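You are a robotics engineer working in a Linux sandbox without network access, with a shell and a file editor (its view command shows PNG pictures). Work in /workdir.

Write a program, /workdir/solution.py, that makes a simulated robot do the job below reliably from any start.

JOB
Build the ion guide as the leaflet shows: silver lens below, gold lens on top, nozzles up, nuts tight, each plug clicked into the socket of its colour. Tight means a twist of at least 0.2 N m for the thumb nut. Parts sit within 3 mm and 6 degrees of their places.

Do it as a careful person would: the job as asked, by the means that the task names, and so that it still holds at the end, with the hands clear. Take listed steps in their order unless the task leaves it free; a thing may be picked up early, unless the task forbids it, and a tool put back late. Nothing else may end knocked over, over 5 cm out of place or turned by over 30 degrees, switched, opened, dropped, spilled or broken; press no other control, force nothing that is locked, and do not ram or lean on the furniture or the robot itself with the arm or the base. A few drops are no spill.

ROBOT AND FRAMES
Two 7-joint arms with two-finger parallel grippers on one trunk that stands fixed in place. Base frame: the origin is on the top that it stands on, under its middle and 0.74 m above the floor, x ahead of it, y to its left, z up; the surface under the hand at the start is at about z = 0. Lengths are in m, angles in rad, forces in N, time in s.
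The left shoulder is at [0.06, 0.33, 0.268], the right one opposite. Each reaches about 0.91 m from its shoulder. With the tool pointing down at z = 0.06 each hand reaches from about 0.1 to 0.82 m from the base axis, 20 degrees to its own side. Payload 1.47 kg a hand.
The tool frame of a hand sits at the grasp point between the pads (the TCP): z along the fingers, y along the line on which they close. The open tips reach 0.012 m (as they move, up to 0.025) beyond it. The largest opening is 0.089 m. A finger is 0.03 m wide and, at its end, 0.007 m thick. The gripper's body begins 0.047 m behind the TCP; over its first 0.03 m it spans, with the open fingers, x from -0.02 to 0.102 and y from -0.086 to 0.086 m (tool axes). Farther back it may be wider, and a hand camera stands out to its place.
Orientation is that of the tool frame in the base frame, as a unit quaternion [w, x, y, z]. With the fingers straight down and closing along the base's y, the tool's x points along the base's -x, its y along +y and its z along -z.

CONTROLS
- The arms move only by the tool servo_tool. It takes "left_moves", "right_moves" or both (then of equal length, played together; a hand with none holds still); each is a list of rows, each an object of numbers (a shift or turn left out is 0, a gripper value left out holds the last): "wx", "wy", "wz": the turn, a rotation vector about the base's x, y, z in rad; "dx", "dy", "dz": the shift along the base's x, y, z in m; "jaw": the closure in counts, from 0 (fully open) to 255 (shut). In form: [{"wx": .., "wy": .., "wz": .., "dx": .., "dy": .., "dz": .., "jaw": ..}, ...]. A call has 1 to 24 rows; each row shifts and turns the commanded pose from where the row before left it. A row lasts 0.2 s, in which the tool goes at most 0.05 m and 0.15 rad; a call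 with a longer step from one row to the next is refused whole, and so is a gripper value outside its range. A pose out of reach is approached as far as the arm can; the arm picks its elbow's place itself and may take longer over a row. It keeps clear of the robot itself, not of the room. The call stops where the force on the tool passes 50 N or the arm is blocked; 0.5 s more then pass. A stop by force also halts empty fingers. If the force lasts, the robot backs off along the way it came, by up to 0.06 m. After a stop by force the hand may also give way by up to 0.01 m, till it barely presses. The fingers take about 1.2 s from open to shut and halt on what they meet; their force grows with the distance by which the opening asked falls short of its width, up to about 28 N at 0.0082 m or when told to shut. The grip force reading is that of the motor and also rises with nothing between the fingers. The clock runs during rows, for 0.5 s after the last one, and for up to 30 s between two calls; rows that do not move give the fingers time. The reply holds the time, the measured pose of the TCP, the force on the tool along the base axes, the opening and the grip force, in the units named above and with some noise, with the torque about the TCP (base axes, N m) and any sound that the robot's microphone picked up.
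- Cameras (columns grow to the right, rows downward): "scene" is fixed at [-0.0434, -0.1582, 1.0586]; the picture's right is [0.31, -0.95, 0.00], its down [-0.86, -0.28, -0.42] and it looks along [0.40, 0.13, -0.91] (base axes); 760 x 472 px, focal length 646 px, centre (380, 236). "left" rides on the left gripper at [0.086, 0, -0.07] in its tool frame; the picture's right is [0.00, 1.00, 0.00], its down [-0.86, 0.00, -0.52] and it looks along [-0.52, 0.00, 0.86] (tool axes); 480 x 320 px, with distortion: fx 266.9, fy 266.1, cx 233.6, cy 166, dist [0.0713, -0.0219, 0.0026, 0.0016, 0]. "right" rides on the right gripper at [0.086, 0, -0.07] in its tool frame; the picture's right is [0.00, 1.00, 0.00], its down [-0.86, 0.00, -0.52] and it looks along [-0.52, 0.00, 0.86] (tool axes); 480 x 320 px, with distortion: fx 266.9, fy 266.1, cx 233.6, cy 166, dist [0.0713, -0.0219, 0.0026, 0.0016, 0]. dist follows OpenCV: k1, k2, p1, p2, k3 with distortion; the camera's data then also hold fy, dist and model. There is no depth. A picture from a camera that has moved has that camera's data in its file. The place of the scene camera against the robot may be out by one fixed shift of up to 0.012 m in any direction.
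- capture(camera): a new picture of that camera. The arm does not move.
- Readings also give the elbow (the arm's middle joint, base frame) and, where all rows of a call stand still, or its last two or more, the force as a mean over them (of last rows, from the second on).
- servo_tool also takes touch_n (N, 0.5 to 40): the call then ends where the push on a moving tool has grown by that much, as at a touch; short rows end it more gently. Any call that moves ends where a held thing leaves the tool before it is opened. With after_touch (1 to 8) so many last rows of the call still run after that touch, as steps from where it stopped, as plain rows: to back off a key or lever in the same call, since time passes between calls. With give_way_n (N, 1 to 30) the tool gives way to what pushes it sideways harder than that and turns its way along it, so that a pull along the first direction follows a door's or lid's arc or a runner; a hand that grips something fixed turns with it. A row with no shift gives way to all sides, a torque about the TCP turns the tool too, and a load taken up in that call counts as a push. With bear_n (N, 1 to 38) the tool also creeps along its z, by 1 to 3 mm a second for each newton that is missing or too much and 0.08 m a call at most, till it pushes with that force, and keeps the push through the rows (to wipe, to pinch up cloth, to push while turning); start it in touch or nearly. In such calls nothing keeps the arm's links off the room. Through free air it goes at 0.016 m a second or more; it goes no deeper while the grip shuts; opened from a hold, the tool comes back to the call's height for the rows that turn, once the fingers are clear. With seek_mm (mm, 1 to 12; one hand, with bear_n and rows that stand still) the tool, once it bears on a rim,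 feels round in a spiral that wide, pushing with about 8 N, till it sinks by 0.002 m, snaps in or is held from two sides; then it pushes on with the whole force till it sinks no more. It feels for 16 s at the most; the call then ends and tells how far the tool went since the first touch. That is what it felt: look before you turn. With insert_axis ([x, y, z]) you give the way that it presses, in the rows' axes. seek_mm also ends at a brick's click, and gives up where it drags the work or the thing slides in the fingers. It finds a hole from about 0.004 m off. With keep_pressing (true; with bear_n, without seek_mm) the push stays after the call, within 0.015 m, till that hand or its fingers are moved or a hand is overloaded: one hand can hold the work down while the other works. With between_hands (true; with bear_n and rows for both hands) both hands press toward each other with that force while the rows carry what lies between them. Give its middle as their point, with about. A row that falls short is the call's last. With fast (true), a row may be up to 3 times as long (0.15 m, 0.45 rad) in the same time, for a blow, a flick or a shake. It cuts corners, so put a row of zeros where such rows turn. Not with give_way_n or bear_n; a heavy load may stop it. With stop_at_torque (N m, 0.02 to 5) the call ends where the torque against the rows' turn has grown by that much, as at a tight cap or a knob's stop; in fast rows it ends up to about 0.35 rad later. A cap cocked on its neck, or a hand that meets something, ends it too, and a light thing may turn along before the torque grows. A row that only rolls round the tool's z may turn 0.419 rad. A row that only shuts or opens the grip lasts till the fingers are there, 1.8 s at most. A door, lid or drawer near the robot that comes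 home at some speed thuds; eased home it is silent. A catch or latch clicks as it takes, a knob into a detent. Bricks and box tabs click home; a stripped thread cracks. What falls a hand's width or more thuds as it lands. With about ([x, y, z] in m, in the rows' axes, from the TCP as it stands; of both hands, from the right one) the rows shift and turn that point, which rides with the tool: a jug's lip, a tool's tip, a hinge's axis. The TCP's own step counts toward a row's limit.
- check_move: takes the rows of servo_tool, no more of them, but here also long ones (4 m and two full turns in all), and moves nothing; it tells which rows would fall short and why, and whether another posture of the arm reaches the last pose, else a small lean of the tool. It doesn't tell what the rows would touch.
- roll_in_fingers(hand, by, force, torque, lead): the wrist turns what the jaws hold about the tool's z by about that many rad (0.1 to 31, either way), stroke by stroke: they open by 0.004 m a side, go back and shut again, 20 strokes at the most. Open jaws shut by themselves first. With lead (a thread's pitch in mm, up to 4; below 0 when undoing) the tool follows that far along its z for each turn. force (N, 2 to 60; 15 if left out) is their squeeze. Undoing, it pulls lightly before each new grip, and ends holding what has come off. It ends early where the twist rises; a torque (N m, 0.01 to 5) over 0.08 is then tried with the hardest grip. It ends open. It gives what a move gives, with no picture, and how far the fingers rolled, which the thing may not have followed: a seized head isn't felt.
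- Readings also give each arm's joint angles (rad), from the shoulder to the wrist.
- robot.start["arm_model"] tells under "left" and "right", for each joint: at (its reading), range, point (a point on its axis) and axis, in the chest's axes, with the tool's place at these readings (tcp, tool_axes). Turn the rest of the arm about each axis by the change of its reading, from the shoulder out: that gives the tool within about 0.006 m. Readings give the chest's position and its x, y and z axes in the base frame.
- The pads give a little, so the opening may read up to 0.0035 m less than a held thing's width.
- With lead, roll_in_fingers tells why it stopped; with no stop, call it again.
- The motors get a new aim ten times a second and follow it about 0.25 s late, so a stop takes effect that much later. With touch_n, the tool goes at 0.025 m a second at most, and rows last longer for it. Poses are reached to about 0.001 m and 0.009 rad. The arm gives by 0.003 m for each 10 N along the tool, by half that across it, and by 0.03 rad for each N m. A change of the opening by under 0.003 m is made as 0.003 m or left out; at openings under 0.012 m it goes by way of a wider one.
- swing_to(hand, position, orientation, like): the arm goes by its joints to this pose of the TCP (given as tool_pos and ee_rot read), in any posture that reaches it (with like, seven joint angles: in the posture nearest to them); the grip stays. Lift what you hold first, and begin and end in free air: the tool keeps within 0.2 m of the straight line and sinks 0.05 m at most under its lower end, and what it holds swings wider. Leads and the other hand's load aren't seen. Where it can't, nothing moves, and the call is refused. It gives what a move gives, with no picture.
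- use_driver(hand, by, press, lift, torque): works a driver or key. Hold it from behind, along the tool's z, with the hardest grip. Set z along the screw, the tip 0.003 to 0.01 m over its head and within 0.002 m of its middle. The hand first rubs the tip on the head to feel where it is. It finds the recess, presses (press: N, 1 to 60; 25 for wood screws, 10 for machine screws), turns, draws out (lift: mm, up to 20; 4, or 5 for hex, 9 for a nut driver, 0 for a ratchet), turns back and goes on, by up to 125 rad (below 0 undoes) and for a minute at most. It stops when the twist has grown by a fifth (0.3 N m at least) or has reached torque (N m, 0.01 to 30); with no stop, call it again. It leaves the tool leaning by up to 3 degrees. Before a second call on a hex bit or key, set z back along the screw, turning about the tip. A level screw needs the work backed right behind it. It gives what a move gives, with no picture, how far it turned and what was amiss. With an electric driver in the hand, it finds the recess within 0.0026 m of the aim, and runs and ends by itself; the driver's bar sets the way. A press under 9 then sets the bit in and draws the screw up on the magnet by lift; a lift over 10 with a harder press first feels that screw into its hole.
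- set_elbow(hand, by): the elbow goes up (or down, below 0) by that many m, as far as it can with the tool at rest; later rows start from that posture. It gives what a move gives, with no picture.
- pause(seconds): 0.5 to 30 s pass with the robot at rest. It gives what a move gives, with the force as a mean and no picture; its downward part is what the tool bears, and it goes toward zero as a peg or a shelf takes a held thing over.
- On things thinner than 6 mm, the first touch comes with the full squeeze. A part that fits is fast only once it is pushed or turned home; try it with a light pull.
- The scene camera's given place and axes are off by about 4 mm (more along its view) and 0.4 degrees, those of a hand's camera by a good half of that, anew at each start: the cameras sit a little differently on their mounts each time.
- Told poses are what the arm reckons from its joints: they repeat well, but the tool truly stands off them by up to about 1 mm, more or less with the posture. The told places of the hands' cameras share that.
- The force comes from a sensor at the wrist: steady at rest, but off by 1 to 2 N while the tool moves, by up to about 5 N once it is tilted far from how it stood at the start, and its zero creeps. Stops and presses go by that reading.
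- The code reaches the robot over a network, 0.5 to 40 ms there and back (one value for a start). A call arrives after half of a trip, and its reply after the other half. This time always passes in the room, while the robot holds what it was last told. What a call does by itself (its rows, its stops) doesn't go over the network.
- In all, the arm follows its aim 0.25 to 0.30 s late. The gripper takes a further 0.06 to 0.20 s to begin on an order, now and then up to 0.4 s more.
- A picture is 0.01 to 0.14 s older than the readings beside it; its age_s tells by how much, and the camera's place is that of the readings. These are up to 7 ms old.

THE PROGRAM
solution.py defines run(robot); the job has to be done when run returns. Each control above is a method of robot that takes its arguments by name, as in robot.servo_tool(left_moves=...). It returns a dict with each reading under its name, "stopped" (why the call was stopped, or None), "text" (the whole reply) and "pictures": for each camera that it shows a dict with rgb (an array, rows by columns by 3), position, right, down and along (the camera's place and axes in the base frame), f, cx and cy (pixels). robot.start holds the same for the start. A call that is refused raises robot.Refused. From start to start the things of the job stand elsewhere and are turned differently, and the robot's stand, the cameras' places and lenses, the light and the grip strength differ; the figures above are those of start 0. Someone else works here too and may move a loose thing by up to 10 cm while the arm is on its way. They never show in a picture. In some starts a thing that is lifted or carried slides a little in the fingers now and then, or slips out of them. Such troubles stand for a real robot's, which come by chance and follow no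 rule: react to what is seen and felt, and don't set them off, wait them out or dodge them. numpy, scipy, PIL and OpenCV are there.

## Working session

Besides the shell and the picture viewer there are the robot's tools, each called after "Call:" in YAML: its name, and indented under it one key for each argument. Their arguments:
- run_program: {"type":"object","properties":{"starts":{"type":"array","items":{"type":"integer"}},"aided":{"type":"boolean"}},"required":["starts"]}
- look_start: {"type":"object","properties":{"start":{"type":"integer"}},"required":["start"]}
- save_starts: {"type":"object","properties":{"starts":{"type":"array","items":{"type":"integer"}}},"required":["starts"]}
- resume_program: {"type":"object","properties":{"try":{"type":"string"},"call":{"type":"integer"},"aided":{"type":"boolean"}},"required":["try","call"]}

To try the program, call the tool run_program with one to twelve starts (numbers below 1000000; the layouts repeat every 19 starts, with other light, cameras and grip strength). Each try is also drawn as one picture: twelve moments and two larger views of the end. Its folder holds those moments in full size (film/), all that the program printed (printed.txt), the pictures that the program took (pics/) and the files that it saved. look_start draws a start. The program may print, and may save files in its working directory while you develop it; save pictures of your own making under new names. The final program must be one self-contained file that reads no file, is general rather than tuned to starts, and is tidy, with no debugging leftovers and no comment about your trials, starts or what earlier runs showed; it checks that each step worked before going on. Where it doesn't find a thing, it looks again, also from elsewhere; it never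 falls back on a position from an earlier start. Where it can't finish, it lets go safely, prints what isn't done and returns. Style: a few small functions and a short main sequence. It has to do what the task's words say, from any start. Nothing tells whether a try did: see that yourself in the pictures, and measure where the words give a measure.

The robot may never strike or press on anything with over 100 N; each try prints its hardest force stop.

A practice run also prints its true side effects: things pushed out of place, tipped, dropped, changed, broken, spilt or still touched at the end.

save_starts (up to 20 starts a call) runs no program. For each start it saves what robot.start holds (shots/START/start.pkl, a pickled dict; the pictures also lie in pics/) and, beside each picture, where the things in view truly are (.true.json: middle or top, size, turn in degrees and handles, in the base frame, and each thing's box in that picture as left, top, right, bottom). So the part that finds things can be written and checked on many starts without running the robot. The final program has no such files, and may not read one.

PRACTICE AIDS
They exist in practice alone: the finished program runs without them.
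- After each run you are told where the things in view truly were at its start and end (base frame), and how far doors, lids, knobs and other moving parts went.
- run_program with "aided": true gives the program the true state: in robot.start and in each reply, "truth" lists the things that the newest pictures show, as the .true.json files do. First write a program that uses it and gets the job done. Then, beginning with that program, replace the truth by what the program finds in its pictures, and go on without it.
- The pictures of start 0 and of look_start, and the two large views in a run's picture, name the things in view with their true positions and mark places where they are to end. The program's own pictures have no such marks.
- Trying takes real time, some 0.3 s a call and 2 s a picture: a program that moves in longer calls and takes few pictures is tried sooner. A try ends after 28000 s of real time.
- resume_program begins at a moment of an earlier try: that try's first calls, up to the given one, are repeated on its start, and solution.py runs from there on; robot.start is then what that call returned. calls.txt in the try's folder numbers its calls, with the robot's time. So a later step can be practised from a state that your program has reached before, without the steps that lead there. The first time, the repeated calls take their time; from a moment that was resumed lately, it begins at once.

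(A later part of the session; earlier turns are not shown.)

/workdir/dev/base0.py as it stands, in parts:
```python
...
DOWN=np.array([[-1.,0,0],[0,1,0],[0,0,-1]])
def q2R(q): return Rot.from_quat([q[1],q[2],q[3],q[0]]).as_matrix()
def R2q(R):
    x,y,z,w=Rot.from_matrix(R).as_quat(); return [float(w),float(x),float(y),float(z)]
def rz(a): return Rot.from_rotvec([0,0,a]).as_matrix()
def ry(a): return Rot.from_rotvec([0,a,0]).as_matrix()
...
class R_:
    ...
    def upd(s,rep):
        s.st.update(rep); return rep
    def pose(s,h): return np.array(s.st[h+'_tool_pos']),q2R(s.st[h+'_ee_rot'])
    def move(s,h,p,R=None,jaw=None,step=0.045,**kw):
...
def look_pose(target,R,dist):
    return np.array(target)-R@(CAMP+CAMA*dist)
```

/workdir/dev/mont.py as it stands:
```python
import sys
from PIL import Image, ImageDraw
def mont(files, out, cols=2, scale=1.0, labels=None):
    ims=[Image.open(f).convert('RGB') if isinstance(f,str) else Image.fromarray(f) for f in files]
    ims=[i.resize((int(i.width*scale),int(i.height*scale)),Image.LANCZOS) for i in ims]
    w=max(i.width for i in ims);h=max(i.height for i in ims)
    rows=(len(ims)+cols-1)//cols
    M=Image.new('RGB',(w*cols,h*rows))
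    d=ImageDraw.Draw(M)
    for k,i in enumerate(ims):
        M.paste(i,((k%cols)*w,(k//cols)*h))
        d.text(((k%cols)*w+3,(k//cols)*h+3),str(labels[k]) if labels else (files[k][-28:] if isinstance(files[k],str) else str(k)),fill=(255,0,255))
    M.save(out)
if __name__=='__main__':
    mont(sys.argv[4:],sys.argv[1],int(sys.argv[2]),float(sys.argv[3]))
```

View /workdir/dev/m1.png

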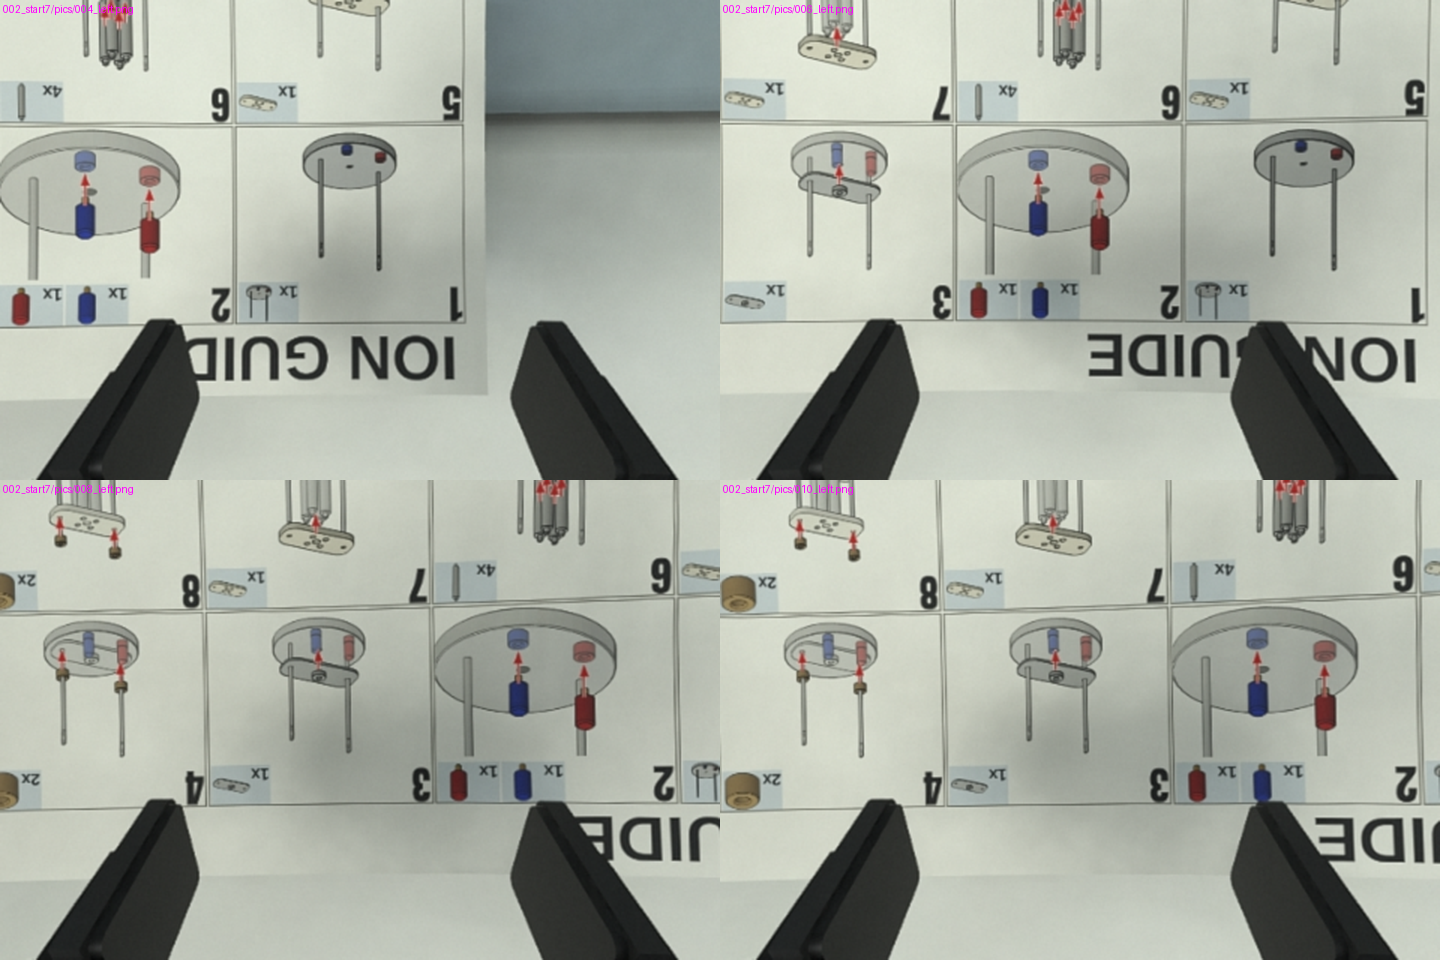

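```bash
cd /workdir; cat > dev/kin.py <<'E'
class Kin:
    def __init__(s,start,h):
        m=start['arm_model'][h]; c=np.array(start['chest position']); A=np.array(start['chest axes']).T
        s.q0=np.array(m['at']); s.lim=np.array(m['range'])
        s.pt=np.array(m['point'])@A.T+c; ax=np.array(m['axis'])@A.T; s.ax=ax/np.linalg.norm(ax,axis=1)[:,None]
        s.tcp=A@np.array(m['tcp'])+c; s.R0=Rot.from_matrix(A@np.array(m['tool_axes']).T).as_matrix()
        s.K=[np.array([[0,-a[2],a[1]],[a[2],0,-a[0]],[-a[1],a[0],0]]) for a in s.ax]
    def fk(s,q):
        R=np.eye(3); t=np.zeros(3); P=[];A=[]
        for i in range(7):
            P.append(R@s.pt[i]+t); A.append(R@s.ax[i])
            d=q[i]-s.q0[i]; K=s.K[i]; Ri=np.eye(3)+np.sin(d)*K+(1-np.cos(d))*K@K
            t=t+R@(s.pt[i]-Ri@s.pt[i]); R=R@Ri
        return R@s.tcp+t,R@s.R0,np.array(P),np.array(A)
    def ik(s,p,R,q,it=60):
        q=np.array(q,float)
        for _ in range(it):
            p1,R1,P,A=s.fk(q)
            e=np.r_[p-p1,0.3*Rot.from_matrix(R@R1.T).as_rotvec()]
            if np.linalg.norm(e)<1e-4: return q
            J=np.vstack([np.cross(A,p1-P).T,0.3*A.T])
            dq=J.T@np.linalg.solve(J@J.T+1e-4*np.eye(6),e)
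            q=q+dq*min(1,0.4/np.abs(dq).max())
            q[6]=(q[6]+np.pi)%(2*np.pi)-np.pi
            q[:6]=np.clip(q[:6],s.lim[:6,0]+.02,s.lim[:6,1]-.02)
        return None
def swing(b,h,p,R,like=None):
    k=Kin(b.r.start,h) if not hasattr(b,'kin') else b.kin[h]
    sg=-1 if h=='left' else 1
    az=np.arctan2(p[1]-k.pt[0][1],p[0]-k.pt[0][0])
    q=k.ik(np.array(p),R,like if like is not None else [sg*az,-0.2,0,1.9,0,1.2,0])
    t=time.time()
    try:
        rep=b.upd(b.r.swing_to(hand=h,position=[float(v) for v in p],orientation=R2q(R),**({'like':[float(v) for v in q]} if q is not None else {})))
    except b.r.Refused as e:
        print('REFUSED',h,np.round(p,3),e); return None
    print('swing',h,np.round(p,3),None if q is None else q.round(2),'->',rep[h+'_joint angles'],rep['stopped'],rep['clock'],round(time.time()-t,1),'err',np.round(np.array(rep[h+'_tool_pos'])-p,4))
    return rep
E
python3 - <<'E'
exec(open('dev/base0.py').read()); exec(open('dev/kin.py').read())
np.set_printoptions(precision=4,suppress=True,linewidth=150)
for s in [0,1,5,7,12,18]:
    st=pickle.load(open(f'shots/{s}/start.pkl','rb'))
    print(s,st['chest position'],st['chest axes'][0])
    for h in ['left','right']:
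        k=Kin(st,h)
        p,R,P,A=k.fk(np.zeros(7))
        if s==0: print(p,'\n',R,'\n',P,'\n',A)
        print(h,P[0],p,st[h+'_tool_pos'],st[h+'_joint angles'])
        print(k.fk([0,-0.2,0,1.9,0,1.2,0])[0],k.fk([0,-0.2,0,1.9,0,1.2,0])[1][:,2])
for s in range(19):
    st=pickle.load(open(f'shots/{s}/start.pkl','rb'))
    c=st['pictures']
    print(s,c['scene']['position'],c['scene']['f'],c['scene']['rgb'].shape,[(c[h]['f'],c[h]['rgb'].shape) for h in ('left','right')],c['left']['dist'],c['left']['model'])
    for h in ['left','right']:
        R=q2R(st[h+'_ee_rot']); print('     ',R.T@(c[h]['position']-st[h+'_tool_pos']),R.T@c[h]['along'],st[h+'_tool_pos'],st[h+'_ee_rot'])
E
```

```text
0 [0.0, -0.0001, 0.2679] [1.0, -0.0002, 0.0]
[-0.041   0.3299  1.1501] 
 [[-1.     -0.0001  0.    ]
 [ 0.0001 -1.      0.    ]
 [ 0.      0.      1.    ]] 
 [[ 0.0601  0.3299  0.2679]
 [ 0.0601  0.3299  0.2679]
 [ 0.0601  0.3299  0.5609]
 [ 0.1126  0.3299  0.5609]
 [ 0.0351  0.3299  0.9034]
 [ 0.0351  0.3299  0.9034]
 [-0.041   0.3299  1.0004]] 
 [[ 0.      0.     -1.    ]
 [ 0.0002  1.      0.    ]
 [ 0.0001 -0.     -1.    ]
 [ 0.0002  1.     -0.    ]
 [ 0.      0.     -1.    ]
 [ 0.0002  1.     -0.    ]
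 [-0.     -0.     -1.    ]]
left [0.0601 0.3299 0.2679] [-0.041   0.3299  1.1501] [0.5267, 0.0865, 0.352] [0.113, 0.19, 0.421, 1.47, -0.077, 1.499, -2.609]
[0.5358 0.3297 0.3769] [ 0.2392 -0.0001 -0.971 ]
[-0.0409 -0.33    1.1503] 
 [[-1.     -0.0003  0.0001]
 [ 0.0003 -1.      0.0001]
 [ 0.0001  0.0001  1.    ]] 
 [[ 0.0599 -0.3301  0.2679]
 [ 0.0599 -0.3301  0.2679]
 [ 0.06   -0.3301  0.5609]
 [ 0.1125 -0.3301  0.5609]
 [ 0.0349 -0.3301  0.9035]
 [ 0.0349 -0.3301  0.9035]
 [-0.041  -0.33    1.0005]] 
 [[ 0.      0.      1.    ]
 [ 0.0003  1.      0.    ]
 [ 0.0001 -0.      1.    ]
 [ 0.0003  1.     -0.    ]
 [-0.      0.      1.    ]
 [ 0.0002  1.     -0.    ]
 [ 0.0001  0.0001  1.    ]]
right [ 0.0599 -0.3301  0.2679] [-0.0409 -0.33    1.1503] [0.4057, -0.2229, 0.3124] [1.356, -0.635, -0.791, 2.166, -0.438, 1.463, -2.417]
[ 0.5356 -0.3302  0.3768] [ 0.2391  0.0001 -0.971 ]
1 [0.0001, 0.0, 0.268] [1.0, 0.0, 0.0]
left [0.0601 0.33   0.268 ] [-0.0411  0.3301  1.1504] [0.497, 0.0302, 0.3499] [0.272, 0.201, 0.38, 1.461, -0.073, 1.494, -2.489]
[0.5358 0.3301 0.3769] [ 0.2394 -0.0001 -0.9709]
right [ 0.0601 -0.33    0.268 ] [-0.0408 -0.3299  1.1503] [0.3961, -0.3807, 0.3488] [-1.018, -0.613, 0.614, 2.122, 0.339, 1.545, 2.637]
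[ 0.5358 -0.3299  0.3769] [ 0.2391 -0.     -0.971 ]
5 [-0.0001, -0.0, 0.2682] [1.0, -0.0002, 0.0]
left [0.06   0.33   0.2682] [-0.0412  0.3299  1.1506] [0.4584, -0.0624, 0.2238] [0.62, 0.309, 0.183, 1.665, -0.059, 1.176, -2.325]
[0.5357 0.3299 0.3772] [ 0.2393  0.     -0.9709]
right [ 0.0598 -0.33    0.2682] [-0.0414 -0.33    1.1506] [0.3499, -0.5434, 0.3253] [-0.923, -0.417, 0.234, 2.155, 0.094, 1.393, 2.414]
[ 0.5356 -0.3302  0.3772] [ 0.2395 -0.     -0.9709]
7 [-0.0, -0.0001, 0.2679] [1.0, -0.0002, 0.0]
left [0.0601 0.3299 0.2679] [-0.0412  0.3299  1.1503] [0.409, 0.44, 0.3396] [-0.578, -0.393, 0.218, 2.098, 0.084, 1.429, 2.754]
[0.5359 0.3299 0.3768] [ 0.2393 -0.     -0.9709]
right [ 0.0599 -0.3301  0.2679] [-0.041  -0.33    1.1502] [0.4629, 0.003, 0.2452] [0.476, 0.168, 0.234, 1.791, -0.042, 1.185, -2.423]
[ 0.5356 -0.3302  0.3768] [ 0.2394  0.     -0.9709]
12 [-0.0, 0.0001, 0.2679] [1.0, -0.0002, 0.0]
left [0.0601 0.3301 0.2679] [-0.0409  0.3301  1.1502] [0.4609, 0.0379, 0.2244] [0.297, 0.098, 0.347, 1.943, -0.04, 1.108, -2.484]
[0.5357 0.33   0.3768] [ 0.2392 -0.     -0.971 ]
right [ 0.0599 -0.3299  0.2679] [-0.0411 -0.3299  1.1502] [0.4553, -0.4509, 0.2727] [-1.319, -0.365, 0.897, 2.128, 0.297, 1.26, 2.592]
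[ 0.5358 -0.33    0.3768] [ 0.2393  0.0001 -0.9709]
18 [-0.0, -0.0, 0.2682] [1.0, 0.0, 0.0]
left [0.06   0.33   0.2682] [-0.041   0.33    1.1505] [0.5008, -0.0057, 0.2951] [0.354, 0.278, 0.353, 1.517, -0.096, 1.365, -2.429]
[0.5356 0.33   0.3771] [ 0.2392  0.0001 -0.971 ]
right [ 0.06   -0.33    0.2682] [-0.0408 -0.33    1.1505] [0.0685, -0.7303, 0.3264] [-1.475, -0.267, -0.065, 2.035, -0.017, 1.374, 1.607]
[ 0.5356 -0.3299  0.3771] [ 0.2392 -0.     -0.971 ]
0 [-0.0434 -0.1582  1.0586] 646.1 (472, 760, 3) [(266.9, (320, 480, 3)), (266.9, (320, 480, 3))] [ 0.0713 -0.0219  0.0026  0.0016  0.    ] radial
      [ 0.0854  0.0003 -0.0696] [-0.5177 -0.0002  0.8555] [0.5267, 0.0865, 0.352] [-0.001, 0.001, 1.0, 0.0]
      [ 0.0859 -0.0006 -0.0706] [-0.5162 -0.0003  0.8564] [0.4057, -0.2229, 0.3124] [0.001, 0.001, 1.0, 0.0]
1 [ 0.0561 -0.0895  1.1104] 648.4 (472, 760, 3) [(266.9, (320, 480, 3)), (266.9, (320, 480, 3))] [ 0.0713 -0.0219  0.0026  0.0016  0.    ] radial
      [ 0.0854 -0.0001 -0.0701] [-0.5168  0.0017  0.8561] [0.497, 0.0302, 0.3499] [0.0, 0.0, 1.0, -0.001]
      [ 0.086  -0.0002 -0.071 ] [-0.516   0.0011  0.8565] [0.3961, -0.3807, 0.3488] [0.0, 0.0, 1.0, 0.001]
2 [-0.3174 -0.2942  0.8989] 648.4 (472, 760, 3) [(266.9, (320, 480, 3)), (266.9, (320, 480, 3))] [ 0.0713 -0.0219  0.0026  0.0016  0.    ] radial
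      [ 0.086   0.0005 -0.0699] [-0.5179 -0.0014  0.8555] [0.4063, 0.2218, 0.3085] [-0.001, 0.0, 1.0, 0.002]
      [ 0.0848 -0.0005 -0.0709] [-0.5179 -0.0011  0.8555] [0.4361, -0.1543, 0.2778] [0.0, 0.0, 1.0, 0.0]
3 [-0.0919 -0.0002  0.7755] 374.5 (472, 760, 3) [(266.9, (320, 480, 3)), (266.9, (320, 480, 3))] [ 0.0713 -0.0219  0.0026  0.0016  0.    ] radial
      [ 0.0853  0.0004 -0.0701] [-0.517   0.0008  0.8559] [0.4032, 0.2267, 0.3261] [-0.001, -0.001, 1.0, 0.002]
      [ 0.0858 -0.0003 -0.0706] [-0.517   0.0016  0.856 ] [0.3726, -0.1201, 0.3305] [0.001, -0.001, 1.0, 0.0]
4 [0.0242 0.0484 1.0874] 526.4 (472, 760, 3) [(266.9, (320, 480, 3)), (266.9, (320, 480, 3))] [ 0.0713 -0.0219  0.0026  0.0016  0.    ] radial
      [ 0.0857  0.0002 -0.0701] [-0.5184 -0.0006  0.8552] [0.4603, -0.0477, 0.2444] [0.0, 0.0, 1.0, 0.0]
      [ 0.0856 -0.0008 -0.0709] [-0.518   0.0001  0.8554] [0.4041, -0.4973, 0.2611] [0.0, 0.003, 1.0, -0.001]
5 [-0.0492 -0.0376  1.1316] 631.9 (472, 760, 3) [(266.9, (320, 480, 3)), (266.9, (320, 480, 3))] [ 0.0713 -0.0219  0.0026  0.0016  0.    ] radial
      [ 0.0851 -0.0001 -0.0701] [-0.5169  0.0002  0.856 ] [0.4584, -0.0624, 0.2238] [0.0, 0.0, 1.0, 0.001]
      [ 0.0862 -0.0005 -0.0712] [-0.5173  0.0016  0.8557] [0.3499, -0.5434, 0.3253] [0.0, 0.0, 1.0, 0.0]
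6 [-0.2638  0.6843  0.8129] 648.4 (472, 760, 3) [(266.9, (320, 480, 3)), (266.9, (320, 480, 3))] [ 0.0713 -0.0219  0.0026  0.0016  0.    ] radial
      [ 0.0852  0.0002 -0.0698] [-0.5168 -0.0004  0.8561] [0.5015, 0.3518, 0.2792] [0.0, -0.001, 1.0, 0.0]
      [ 0.0861 -0.0005 -0.0708] [-0.5168  0.0004  0.856 ] [0.3828, -0.0814, 0.2954] [0.0, 0.0, 1.0, 0.0]
7 [-0.0414  0.0273  1.0817] 648.4 (472, 760, 3) [(266.9, (320, 480, 3)), (266.9, (320, 480, 3))] [ 0.0713 -0.0219  0.0026  0.0016  0.    ] radial
      [ 0.0859 -0.0003 -0.0701] [-0.5163 -0.0011  0.8564] [0.409, 0.44, 0.3396] [0.0, 0.0, 1.0, 0.0]
      [ 0.086   0.0008 -0.0708] [-0.5167 -0.0017  0.8562] [0.4629, 0.003, 0.2452] [0.001, -0.001, 1.0, 0.001]
8 [ 0.0635 -0.8555  0.375 ] 589.4 (472, 760, 3) [(266.9, (320, 480, 3)), (266.9, (320, 480, 3))] [ 0.0713 -0.0219  0.0026  0.0016  0.    ] radial
      [ 0.0861  0.0001 -0.0699] [-0.517   0.0008  0.856 ] [0.4299, 0.1715, 0.2675] [0.0, 0.0, 1.0, 0.0]
      [ 0.0854 -0.0001 -0.0705] [-0.518   0.001   0.8554] [0.4425, -0.1346, 0.2649] [-0.001, -0.001, 1.0, 0.0]
9 [0.098  0.6807 0.6353] 570.4 (472, 760, 3) [(266.9, (320, 480, 3)), (266.9, (320, 480, 3))] [ 0.0713 -0.0219  0.0026  0.0016  0.    ] radial
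      [ 0.086  -0.0003 -0.0699] [-0.5157 -0.002   0.8568] [0.3867, 0.0665, 0.329] [0.002, 0.002, 1.0, -0.001]
      [ 0.086   0.0008 -0.0711] [-0.5164 -0.0028  0.8563] [0.3765, -0.2685, 0.3393] [0.0, 0.0, 1.0, 0.0]
10 [ 0.0164 -0.0694  1.0897] 648.4 (472, 760, 3) [(266.9, (320, 480, 3)), (266.9, (320, 480, 3))] [ 0.0713 -0.0219  0.0026  0.0016  0.    ] radial
      [ 0.0855 -0.0001 -0.0696] [-0.518  -0.0003  0.8554] [0.4584, 0.0607, 0.2618] [0.0, 0.001, 1.0, 0.0]
      [ 0.086  -0.0004 -0.071 ] [-0.5183 -0.0003  0.8553] [0.3649, -0.2852, 0.3294] [0.0, 0.0, 1.0, 0.0]
11 [-0.0025  0.0479  1.1261] 544.7 (472, 760, 3) [(266.9, (320, 480, 3)), (266.9, (320, 480, 3))] [ 0.0713 -0.0219  0.0026  0.0016  0.    ] radial
      [ 0.0854 -0.0002 -0.0698] [-0.5185  0.0009  0.8551] [0.3867, 0.2544, 0.3524] [0.0, 0.0, 1.0, 0.0]
      [ 0.0861 -0.0003 -0.0707] [-0.5185  0.0003  0.8551] [0.3634, -0.146, 0.3093] [0.0, 0.0, 1.0, 0.0]
12 [-0.1223  0.0388  1.0446] 648.4 (472, 760, 3) [(266.9, (320, 480, 3)), (266.9, (320, 480, 3))] [ 0.0713 -0.0219  0.0026  0.0016  0.    ] radial
      [ 0.0854 -0.     -0.0697] [-0.5181  0.0005  0.8553] [0.4609, 0.0379, 0.2244] [0.0, 0.001, 1.0, 0.001]
      [ 0.0856 -0.0005 -0.0708] [-0.518   0.      0.8554] [0.4553, -0.4509, 0.2727] [0.0, 0.0, 1.0, 0.0]
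13 [-0.1068 -0.2297  0.907 ] 491.1 (472, 760, 3) [(266.9, (320, 480, 3)), (266.9, (320, 480, 3))] [ 0.0713 -0.0219  0.0026  0.0016  0.    ] radial
      [ 0.0855 -0.0001 -0.0702] [-0.5162  0.0004  0.8565] [0.4435, 0.4715, 0.3172] [0.0, 0.0, 1.0, 0.0]
      [ 0.0859  0.0007 -0.0708] [-0.5168  0.0007  0.8561] [0.4998, -0.0338, 0.354] [0.0, 0.0, 1.0, 0.0]
14 [-0.0265  0.1227  1.1154] 615.4 (472, 760, 3) [(266.9, (320, 480, 3)), (266.9, (320, 480, 3))] [ 0.0713 -0.0219  0.0026  0.0016  0.    ] radial
      [ 0.086 -0.    -0.07 ] [-0.5163  0.0005  0.8564] [0.4023, 0.4995, 0.3191] [0.001, -0.001, 1.0, 0.0]
      [ 0.0852  0.0001 -0.0709] [-0.5168 -0.0005  0.8561] [0.3902, 0.0367, 0.3511] [0.0, 0.0, 1.0, 0.0]
15 [ 0.065  -0.1156  1.0682] 648.4 (472, 760, 3) [(266.9, (320, 480, 3)), (266.9, (320, 480, 3))] [ 0.0713 -0.0219  0.0026  0.0016  0.    ] radial
      [ 0.0859 -0.0002 -0.0701] [-0.5174  0.001   0.8558] [0.4598, -0.0509, 0.2737] [0.0, 0.0, 1.0, 0.0]
      [ 0.0852  0.0008 -0.071 ] [-0.5168  0.0018  0.8561] [0.425, -0.4138, 0.3153] [0.0, 0.0, 1.0, 0.0]
16 [-0.1917  0.2915  0.9013] 442.8 (472, 760, 3) [(266.9, (320, 480, 3)), (266.9, (320, 480, 3))] [ 0.0713 -0.0219  0.0026  0.0016  0.    ] radial
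      [ 0.0856 -0.0003 -0.0702] [-0.5166 -0.0007  0.8562] [0.4628, -0.003, 0.3137] [0.0, 0.0, 1.0, 0.0]
      [ 0.0862  0.0004 -0.0714] [-0.5172 -0.0013  0.8559] [0.3828, -0.4534, 0.3206] [0.0, 0.0, 1.0, 0.002]
17 [-0.1101 -0.3905  0.8823] 540.7 (472, 760, 3) [(266.9, (320, 480, 3)), (266.9, (320, 480, 3))] [ 0.0713 -0.0219  0.0026  0.0016  0.    ] radial
      [ 0.0858 -0.0001 -0.0704] [-0.5163  0.0007  0.8564] [0.4599, 0.0489, 0.2241] [0.0, 0.001, 1.0, 0.0]
      [ 0.0852  0.0002 -0.0707] [-0.5168  0.0017  0.8561] [0.4685, -0.3512, 0.2703] [0.0, 0.001, 1.0, 0.0]
18 [-0.2143 -0.1326  1.4897] 648.4 (472, 760, 3) [(266.9, (320, 480, 3)), (266.9, (320, 480, 3))] [ 0.0713 -0.0219  0.0026  0.0016  0.    ] radial
      [ 0.0858  0.0004 -0.07  ] [-0.5164 -0.0003  0.8563] [0.5008, -0.0057, 0.2951] [0.0, 0.001, 1.0, -0.001]
      [ 0.0854 -0.0008 -0.0709] [-0.5166 -0.0002  0.8563] [0.0685, -0.7303, 0.3264] [0.0, 0.0, 1.0, 0.0]
```

View /workdir/runs/002_start7/film.png

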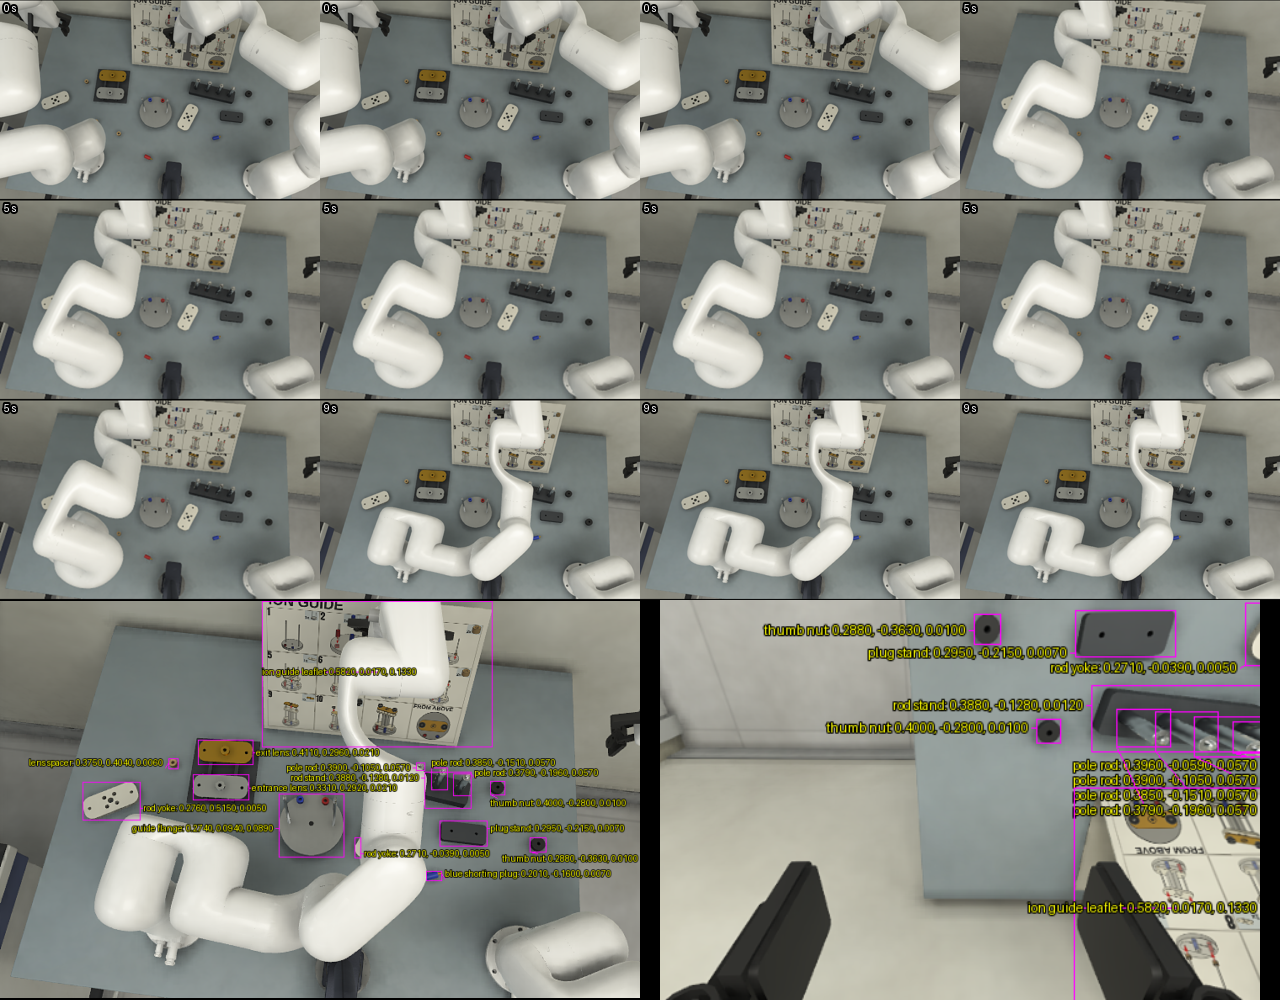

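```bash
cd /workdir; cat dev/base0.py dev/kin.py > solution.py; cat >> solution.py <<'E'
def T(yaw,tilt=0): return rz(yaw)@ry(tilt)@DOWN   # tilt<0: fingers point ahead, camera goes low
def run(robot):
    b=R_(robot)
    def view(h,t,yaw,tilt,d,name):
        R=T(yaw,tilt); p=look_pose(t,R,d)
        p0,R0=b.pose(h)
        if np.linalg.norm(p0[:2]-p[:2])>0.12 or np.linalg.norm(Rot.from_matrix(R@R0.T).as_rotvec())>0.9:
            if p0[2]<0.27: b.move(h,[p0[0],p0[1],0.27])
            if swing(b,h,[p[0],p[1],max(p[2],0.27)],R) is None: return
        b.move(h,p,R)
        rep=b.upd(robot.capture(camera=h)); print('PIC',name,np.round(p,3),rep[h+'_tool_pos'],rep[h+'_joint angles'])
    b.move('right',[0.40,-0.35,0.35])
    for i in range(3):
        rep=robot.pause(seconds=0.5); print(rep['right_tool_pos'],rep['right_ee_rot'],rep['right_contact_force'],rep['right_joint angles'],rep['right_opening'])
    for z,x in ((0.135,0.582),(0.055,0.525)):
        for y in (0.12,0.0,-0.1):
            view('left',[x,y,z],0.0,0.0 if z<0.1 else -0.1,0.17,'leaflet')
    b.move('left',[0.42,0.0,0.3])
    view('left',[0.276,0.515,0.01],np.pi,0.54,0.14,'yoke')
    view('left',[0.276,0.515,0.01],np.pi,-0.2,0.14,'yoke')
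    view('left',[0.375,0.404,0.01],np.pi,0.54,0.14,'spacer')
    view('left',[0.375,0.404,0.01],np.pi,-0.2,0.14,'spacer')
    view('left',[0.331,0.292,0.02],np.pi/2,0.54,0.14,'lens')
    view('left',[0.331,0.292,0.02],np.pi/2,-0.2,0.14,'lens')
    view('left',[0.274,0.094,0.012],0.0,0.54,0.32,'flange')
    view('left',[0.274,0.094,0.09],np.pi,-0.4,0.22,'flange')
    view('left',[0.274,0.094,0.17],np.pi,-0.5,0.17,'flange')
    b.move('left',b.pose('left')[0]+[0,0,0.1]); swing(b,'left',[0.35,0.45,0.3],T(np.pi))
    view('right',[0.288,-0.363,0.01],np.pi,0.54,0.14,'nut')
    view('right',[0.288,-0.363,0.01],np.pi,-0.3,0.14,'nut')
    view('right',[0.201,-0.16,0.007],np.pi,0.54,0.14,'plug')
    view('right',[0.295,-0.215,0.014],np.pi/2,0.0,0.15,'stand')
    view('right',[0.388,-0.128,0.1],0,-0.5,0.17,'rods')
    view('right',[0.388,-0.128,0.1],0,0.54,0.17,'rods')
    view('right',[0.03,0.0,0.08],np.pi,-0.5,0.3,'mast')
    robot.capture(camera='scene')
E
```

```text
(no output)
```

Call:
run_program:
  starts: [7]

```text
start 7: the program crashed; ended at 13 s after 7 calls; force stops 0; side effects: none; picture: runs/003_start7/film.png
truly, at the start (base frame, m): guide flange middle [0.274, 0.094, 0.089], turned 94.0 degrees; entrance lens middle [0.331, 0.292, 0.021], turned -87.0 degrees; exit lens middle [0.411, 0.296, 0.021], turned -87.0 degrees; rod yoke middle [0.276, 0.515, 0.005], turned -59.0 degrees; rod yoke middle [0.271, -0.039, 0.005], turned 158.0 degrees; lens spacer middle [0.375, 0.404, 0.006], turned 92.0 degrees; lens spacer middle [0.169, 0.228, 0.006], turned 119.0 degrees; pole rod middle [0.396, -0.059, 0.057], turned -97.0 degrees; pole rod middle [0.39, -0.105, 0.057], turned -97.0 degrees; pole rod middle [0.385, -0.151, 0.057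], turned -97.0 degrees; pole rod middle [0.379, -0.196, 0.057], turned -97.0 degrees; thumb nut middle [0.4, -0.28, 0.01], turned 40.0 degrees; thumb nut middle [0.288, -0.363, 0.01], turned -151.0 degrees; red shorting plug middle [0.09, 0.098, 0.007], turned -109.0 degrees; blue shorting plug middle [0.201, -0.16, 0.007], turned -68.0 degrees; ion guide leaflet middle [0.582, 0.017, 0.133], turned -89.0 degrees
truly, at the end (base frame, m): guide flange middle [0.274, 0.094, 0.089], turned 94.0 degrees; entrance lens middle [0.331, 0.292, 0.021], turned -87.0 degrees; exit lens middle [0.411, 0.296, 0.021], turned -87.0 degrees; rod yoke middle [0.271, -0.039, 0.005], turned 158.0 degrees; lens spacer middle [0.375, 0.404, 0.006], turned 92.0 degrees; lens spacer middle [0.169, 0.228, 0.006], turned 119.0 degrees; lens spacer middle [0.206, 0.328, 0.006], turned 15.0 degrees; pole rod middle [0.396, -0.059, 0.057], turned -97.0 degrees; pole rod middle [0.39, -0.105, 0.057], turned -97.0 degrees; pole rod middle [0.385, -0.151, 0.057], turned -97.0 degrees; pole rod middle [0.379, -0.196, 0.057], turned -97.0 degrees; thumb nut middle [0.4, -0.28, 0.01], turned 40.0 degrees; thumb nut middle [0.288, -0.363, 0.01], turned -151.0 degrees; red shorting plug middle [0.09, 0.098, 0.007], turned -109.0 degrees; blue shorting plug middle [0.201, -0.16, 0.007], turned -68.0 degrees; ion guide leaflet middle [0.582, 0.017, 0.133], turned -89.0 degrees
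[0.3999, -0.35, 0.349] [0.001, -0.001, 1.0, 0.0] [-0.1, 0.0, -0.3] [0.33, -0.492, -0.291, 2.136, -0.138, 1.478, -3.06] 0.0887
[0.3999, -0.35, 0.3489] [0.001, -0.001, 1.0, 0.0] [0.1, -0.1, 0.3] [0.33, -0.492, -0.291, 2.136, -0.138, 1.478, -3.06] 0.0887
[0.3999, -0.35, 0.3489] [0.001, -0.001, 1.0, 0.0] [-0.1, 0.2, -0.2] [0.33, -0.492, -0.291, 2.136, -0.138, 1.478, -3.06] 0.0887
swing left [0.573 0.12  0.27 ] [ 0.46  0.19 -0.06  1.71 -0.03  1.15 -2.73] -> [0.377, 0.192, 0.028, 1.707, -0.047, 1.154, -2.721] None 12.4 10.5 err [ 0.0006 -0.0005 -0.0003]
Traceback (most recent call last):
  File "solution.py", line 88, in run
    view('left',[x,y,z],0.0,0.0 if z<0.1 else -0.1,0.17,'leaflet')
    ~~~~^^^^^^^^^^^^^^^^^^^^^^^^^^^^^^^^^^^^^^^^^^^^^^^^^^^^^^^^^^
  File "solution.py", line 82, in view
    rep=b.upd(robot.capture(camera=h)); print('PIC',name,np.round(p,3),rep[h+'_tool_pos'],rep[h+'_joint angles'])
                                                                       ~~~^^^^^^^^^^^^^^^
KeyError: 'left_tool_pos'
```

```bash
cd /workdir; sed -i "s/print('PIC',name,np.round(p,3),rep\[h+'_tool_pos'\],rep\[h+'_joint angles'\])/print('PIC',name,np.round(p,4),b.st[h+'_tool_pos'],b.st[h+'_joint angles'])/" solution.py
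```

```text
(no output)
```

Call:
run_program:
  starts: [7]
  aided: true

```text
start 7: the program ran to its end; ended at 102 s after 75 calls; force stops 0; side effects: none; picture: runs/004_start7/film.png
truly, at the start (base frame, m): guide flange middle [0.274, 0.094, 0.089], turned 94.0 degrees; entrance lens middle [0.331, 0.292, 0.021], turned -87.0 degrees; exit lens middle [0.411, 0.296, 0.021], turned -87.0 degrees; rod yoke middle [0.276, 0.515, 0.005], turned -59.0 degrees; rod yoke middle [0.271, -0.039, 0.005], turned 158.0 degrees; lens spacer middle [0.375, 0.404, 0.006], turned 92.0 degrees; lens spacer middle [0.169, 0.228, 0.006], turned 119.0 degrees; pole rod middle [0.396, -0.059, 0.057], turned -97.0 degrees; pole rod middle [0.39, -0.105, 0.057], turned -97.0 degrees; pole rod middle [0.385, -0.151, 0.057], turned -97.0 degrees; pole rod middle [0.379, -0.196, 0.057], turned -97.0 degrees; thumb nut middle [0.4, -0.28, 0.01], turned 40.0 degrees; thumb nut middle [0.288, -0.363, 0.01], turned -151.0 degrees; red shorting plug middle [0.09, 0.098, 0.007], turned -109.0 degrees; blue shorting plug middle [0.201, -0.16, 0.007], turned -68.0 degrees; ion guide leaflet middle [0.582, 0.017, 0.133], turned -89.0 degrees
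truly, at the end (base frame, m): guide flange middle [0.274, 0.094, 0.089], turned 94.0 degrees; entrance lens middle [0.331, 0.292, 0.021], turned -87.0 degrees; exit lens middle [0.411, 0.296, 0.021], turned -87.0 degrees; rod yoke middle [0.276, 0.515, 0.005], turned -59.0 degrees; rod yoke middle [0.271, -0.039, 0.005], turned 158.0 degrees; lens spacer middle [0.375, 0.404, 0.006], turned 92.0 degrees; lens spacer middle [0.169, 0.228, 0.006], turned 119.0 degrees; lens spacer middle [0.206, 0.328, 0.006], turned 15.0 degrees; lens spacer middle [0.162, 0.388, 0.006], turned -64.0 degrees; pole rod middle [0.385, -0.151, 0.057], turned -97.0 degrees; pole rod middle [0.379, -0.196, 0.057], turned -97.0 degrees; thumb nut middle [0.4, -0.28, 0.01], turned 40.0 degrees; thumb nut middle [0.288, -0.363, 0.01], turned -151.0 degrees; red shorting plug middle [0.09, 0.098, 0.007], turned -109.0 degrees; blue shorting plug middle [0.201, -0.16, 0.007], turned -68.0 degrees; rod stand middle [0.388, -0.128, 0.012], turned -97.0 degrees
105 0.094  0.2277] [0.3104, 0.0949, 0.2278] [0.972, -0.052, -0.408, 2.101, 0.264, 1.56, -2.639]
swing left [0.346 0.094 0.27 ] [ 0.6  -0.08 -0.04  1.99  0.2   1.58  0.52] -> [0.606, -0.082, -0.049, 1.993, 0.202, 1.573, 0.525] None 55.7 3.5 err [-0.0002 -0.0002 -0.0005]
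PIC flange [0.3457 0.094  0.1881] [0.3461, 0.0944, 0.1889] [0.6, -0.016, -0.038, 2.155, 0.213, 1.353, 0.48]
PIC flange [0.3119 0.094  0.2353] [0.3115, 0.0935, 0.2352] [0.602, -0.084, -0.031, 2.11, 0.262, 1.546, 0.501]
swing left [0.35 0.45 0.3 ] [-0.36 -0.57 -0.03  2.35 -0.01  1.36 -0.38] -> [-0.34, -0.565, -0.04, 2.349, -0.024, 1.36, -0.37] None 60.8 2.8 err [ 0.      0.0004 -0.0004]
swing right [ 0.251 -0.363  0.27 ] [-0.2  -1.76 -0.1   3.02  0.01  1.36 -0.2 ] -> [-0.194, -1.765, -0.101, 3.016, 0.002, 1.361, -0.202] None 64.7 4.4 err [-0.0004 -0.0001 -0.0003]
PIC nut [ 0.2508 -0.363   0.0457] [0.2505, -0.363, 0.2199] [-0.768, -1.969, 0.169, 3.156, 0.534, 1.55, -0.7]
PIC nut [ 0.2898 -0.363   0.0616] [0.2901, -0.3627, 0.061] [-1.22, -0.548, 1.197, 2.775, 0.555, 1.002, -0.56]
swing right [ 0.164 -0.16   0.27 ] [ 0.98 -1.35  0.45  2.84 -0.05  1.38  1.14] -> [0.967, -1.361, 0.459, 2.845, -0.04, 1.384, 1.127] None 72.8 4.2 err [-0.0004 -0.0002  0.0001]
PIC plug [ 0.1638 -0.16    0.0427] [0.1639, -0.1583, 0.07] [2.531, -1.653, -1.239, 3.161, -1.573, 2.079, 2.45]
swing right [ 0.295 -0.207  0.27 ] [ 0.18 -0.77  0.23  2.54  0.16  1.36  1.88] -> [0.159, -0.775, 0.243, 2.541, 0.171, 1.367, 1.868] None 81.1 4.9 err [0.0002 0.0003 0.0002]
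PIC stand [ 0.295  -0.2066  0.0724] [0.2951, -0.2068, 0.0715] [0.157, -0.426, 0.391, 2.939, 0.272, 0.621, 1.859]
swing right [ 0.35  -0.128  0.27 ] [ 0.92 -0.72 -0.12  2.66 -0.56  0.92 -2.04] -> [0.927, -0.719, -0.119, 2.658, -0.56, 0.922, -2.037] None 89.3 6.4 err [ 0.0001 -0.0005 -0.0002]
PIC rods [ 0.3501 -0.128   0.1653] [0.3496, -0.1273, 0.1651] [0.817, -0.536, -0.106, 2.848, -0.754, 0.562, -1.827]
swing right [ 0.425 -0.128  0.27 ] [ 0.67  0.23 -0.32  1.64  0.25  1.8  -2.82] -> [0.635, 0.229, -0.288, 1.641, 0.243, 1.794, -2.813] None 93.5 2.3 err [0.0001 0.0001 0.    ]
PIC rods [ 0.4251 -0.128   0.1657] [0.4256, -0.1284, 0.1656] [0.618, 0.305, -0.257, 1.838, 0.258, 1.529, -2.869]
swing right [ 0.18 -0.    0.27] [ 1.06 -0.22 -0.1   2.17  0.38  1.5   0.88] -> [0.956, -0.22, -0.007, 2.171, 0.401, 1.501, 0.864] None 100.8 4.6 err [-0.0002 -0.0002 -0.0003]
PIC mast [ 0.1803 -0.      0.2107] [0.1807, 0.0004, 0.2109] [0.953, -0.164, 0.009, 2.283, 0.415, 1.347, 0.796]
```

```bash
cd /workdir; ls runs/004_start7/pics/*.png | tr '\n' ' ' | sed 's#runs/004_start7/pics/##g'; python3 - <<'E'
import sys,glob,numpy as np
sys.path.insert(0,'dev')
from mont import mont
from PIL import Image
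fs=[f for f in sorted(glob.glob('runs/004_start7/pics/*.png')) if '/000_' not in f]
ims=[np.array(Image.open(f).convert('RGB'))[:260][::-1,::-1].copy() for f in fs[:6]]
mont(ims,'dev/m1.png',3,1.2,[f[-14:] for f in fs[:6]])
ims=[np.array(Image.open(f).convert('RGB'))[30:290,60:420][::-1,::-1].copy() for f in fs[6:]]
mont(ims[:9],'dev/m2.png',3,1.4,[f[-14:] for f in fs[6:]])
mont(ims[9:16],'dev/m3.png',3,1.4,[f[-14:] for f in fs[15:]])
E
```

```text
000_left.png 000_right.png 000_scene.png 009_left.png 011_left.png 013_left.png 018_left.png 020_left.png 022_left.png 027_left.png 030_left.png 035_left.png 037_left.png 042_left.png 044_left.png 049_left.png 054_left.png 056_left.png 063_right.png 065_right.png 070_right.png 075_right.png 080_right.png 085_right.png 090_right.png 091_scene.png 
```

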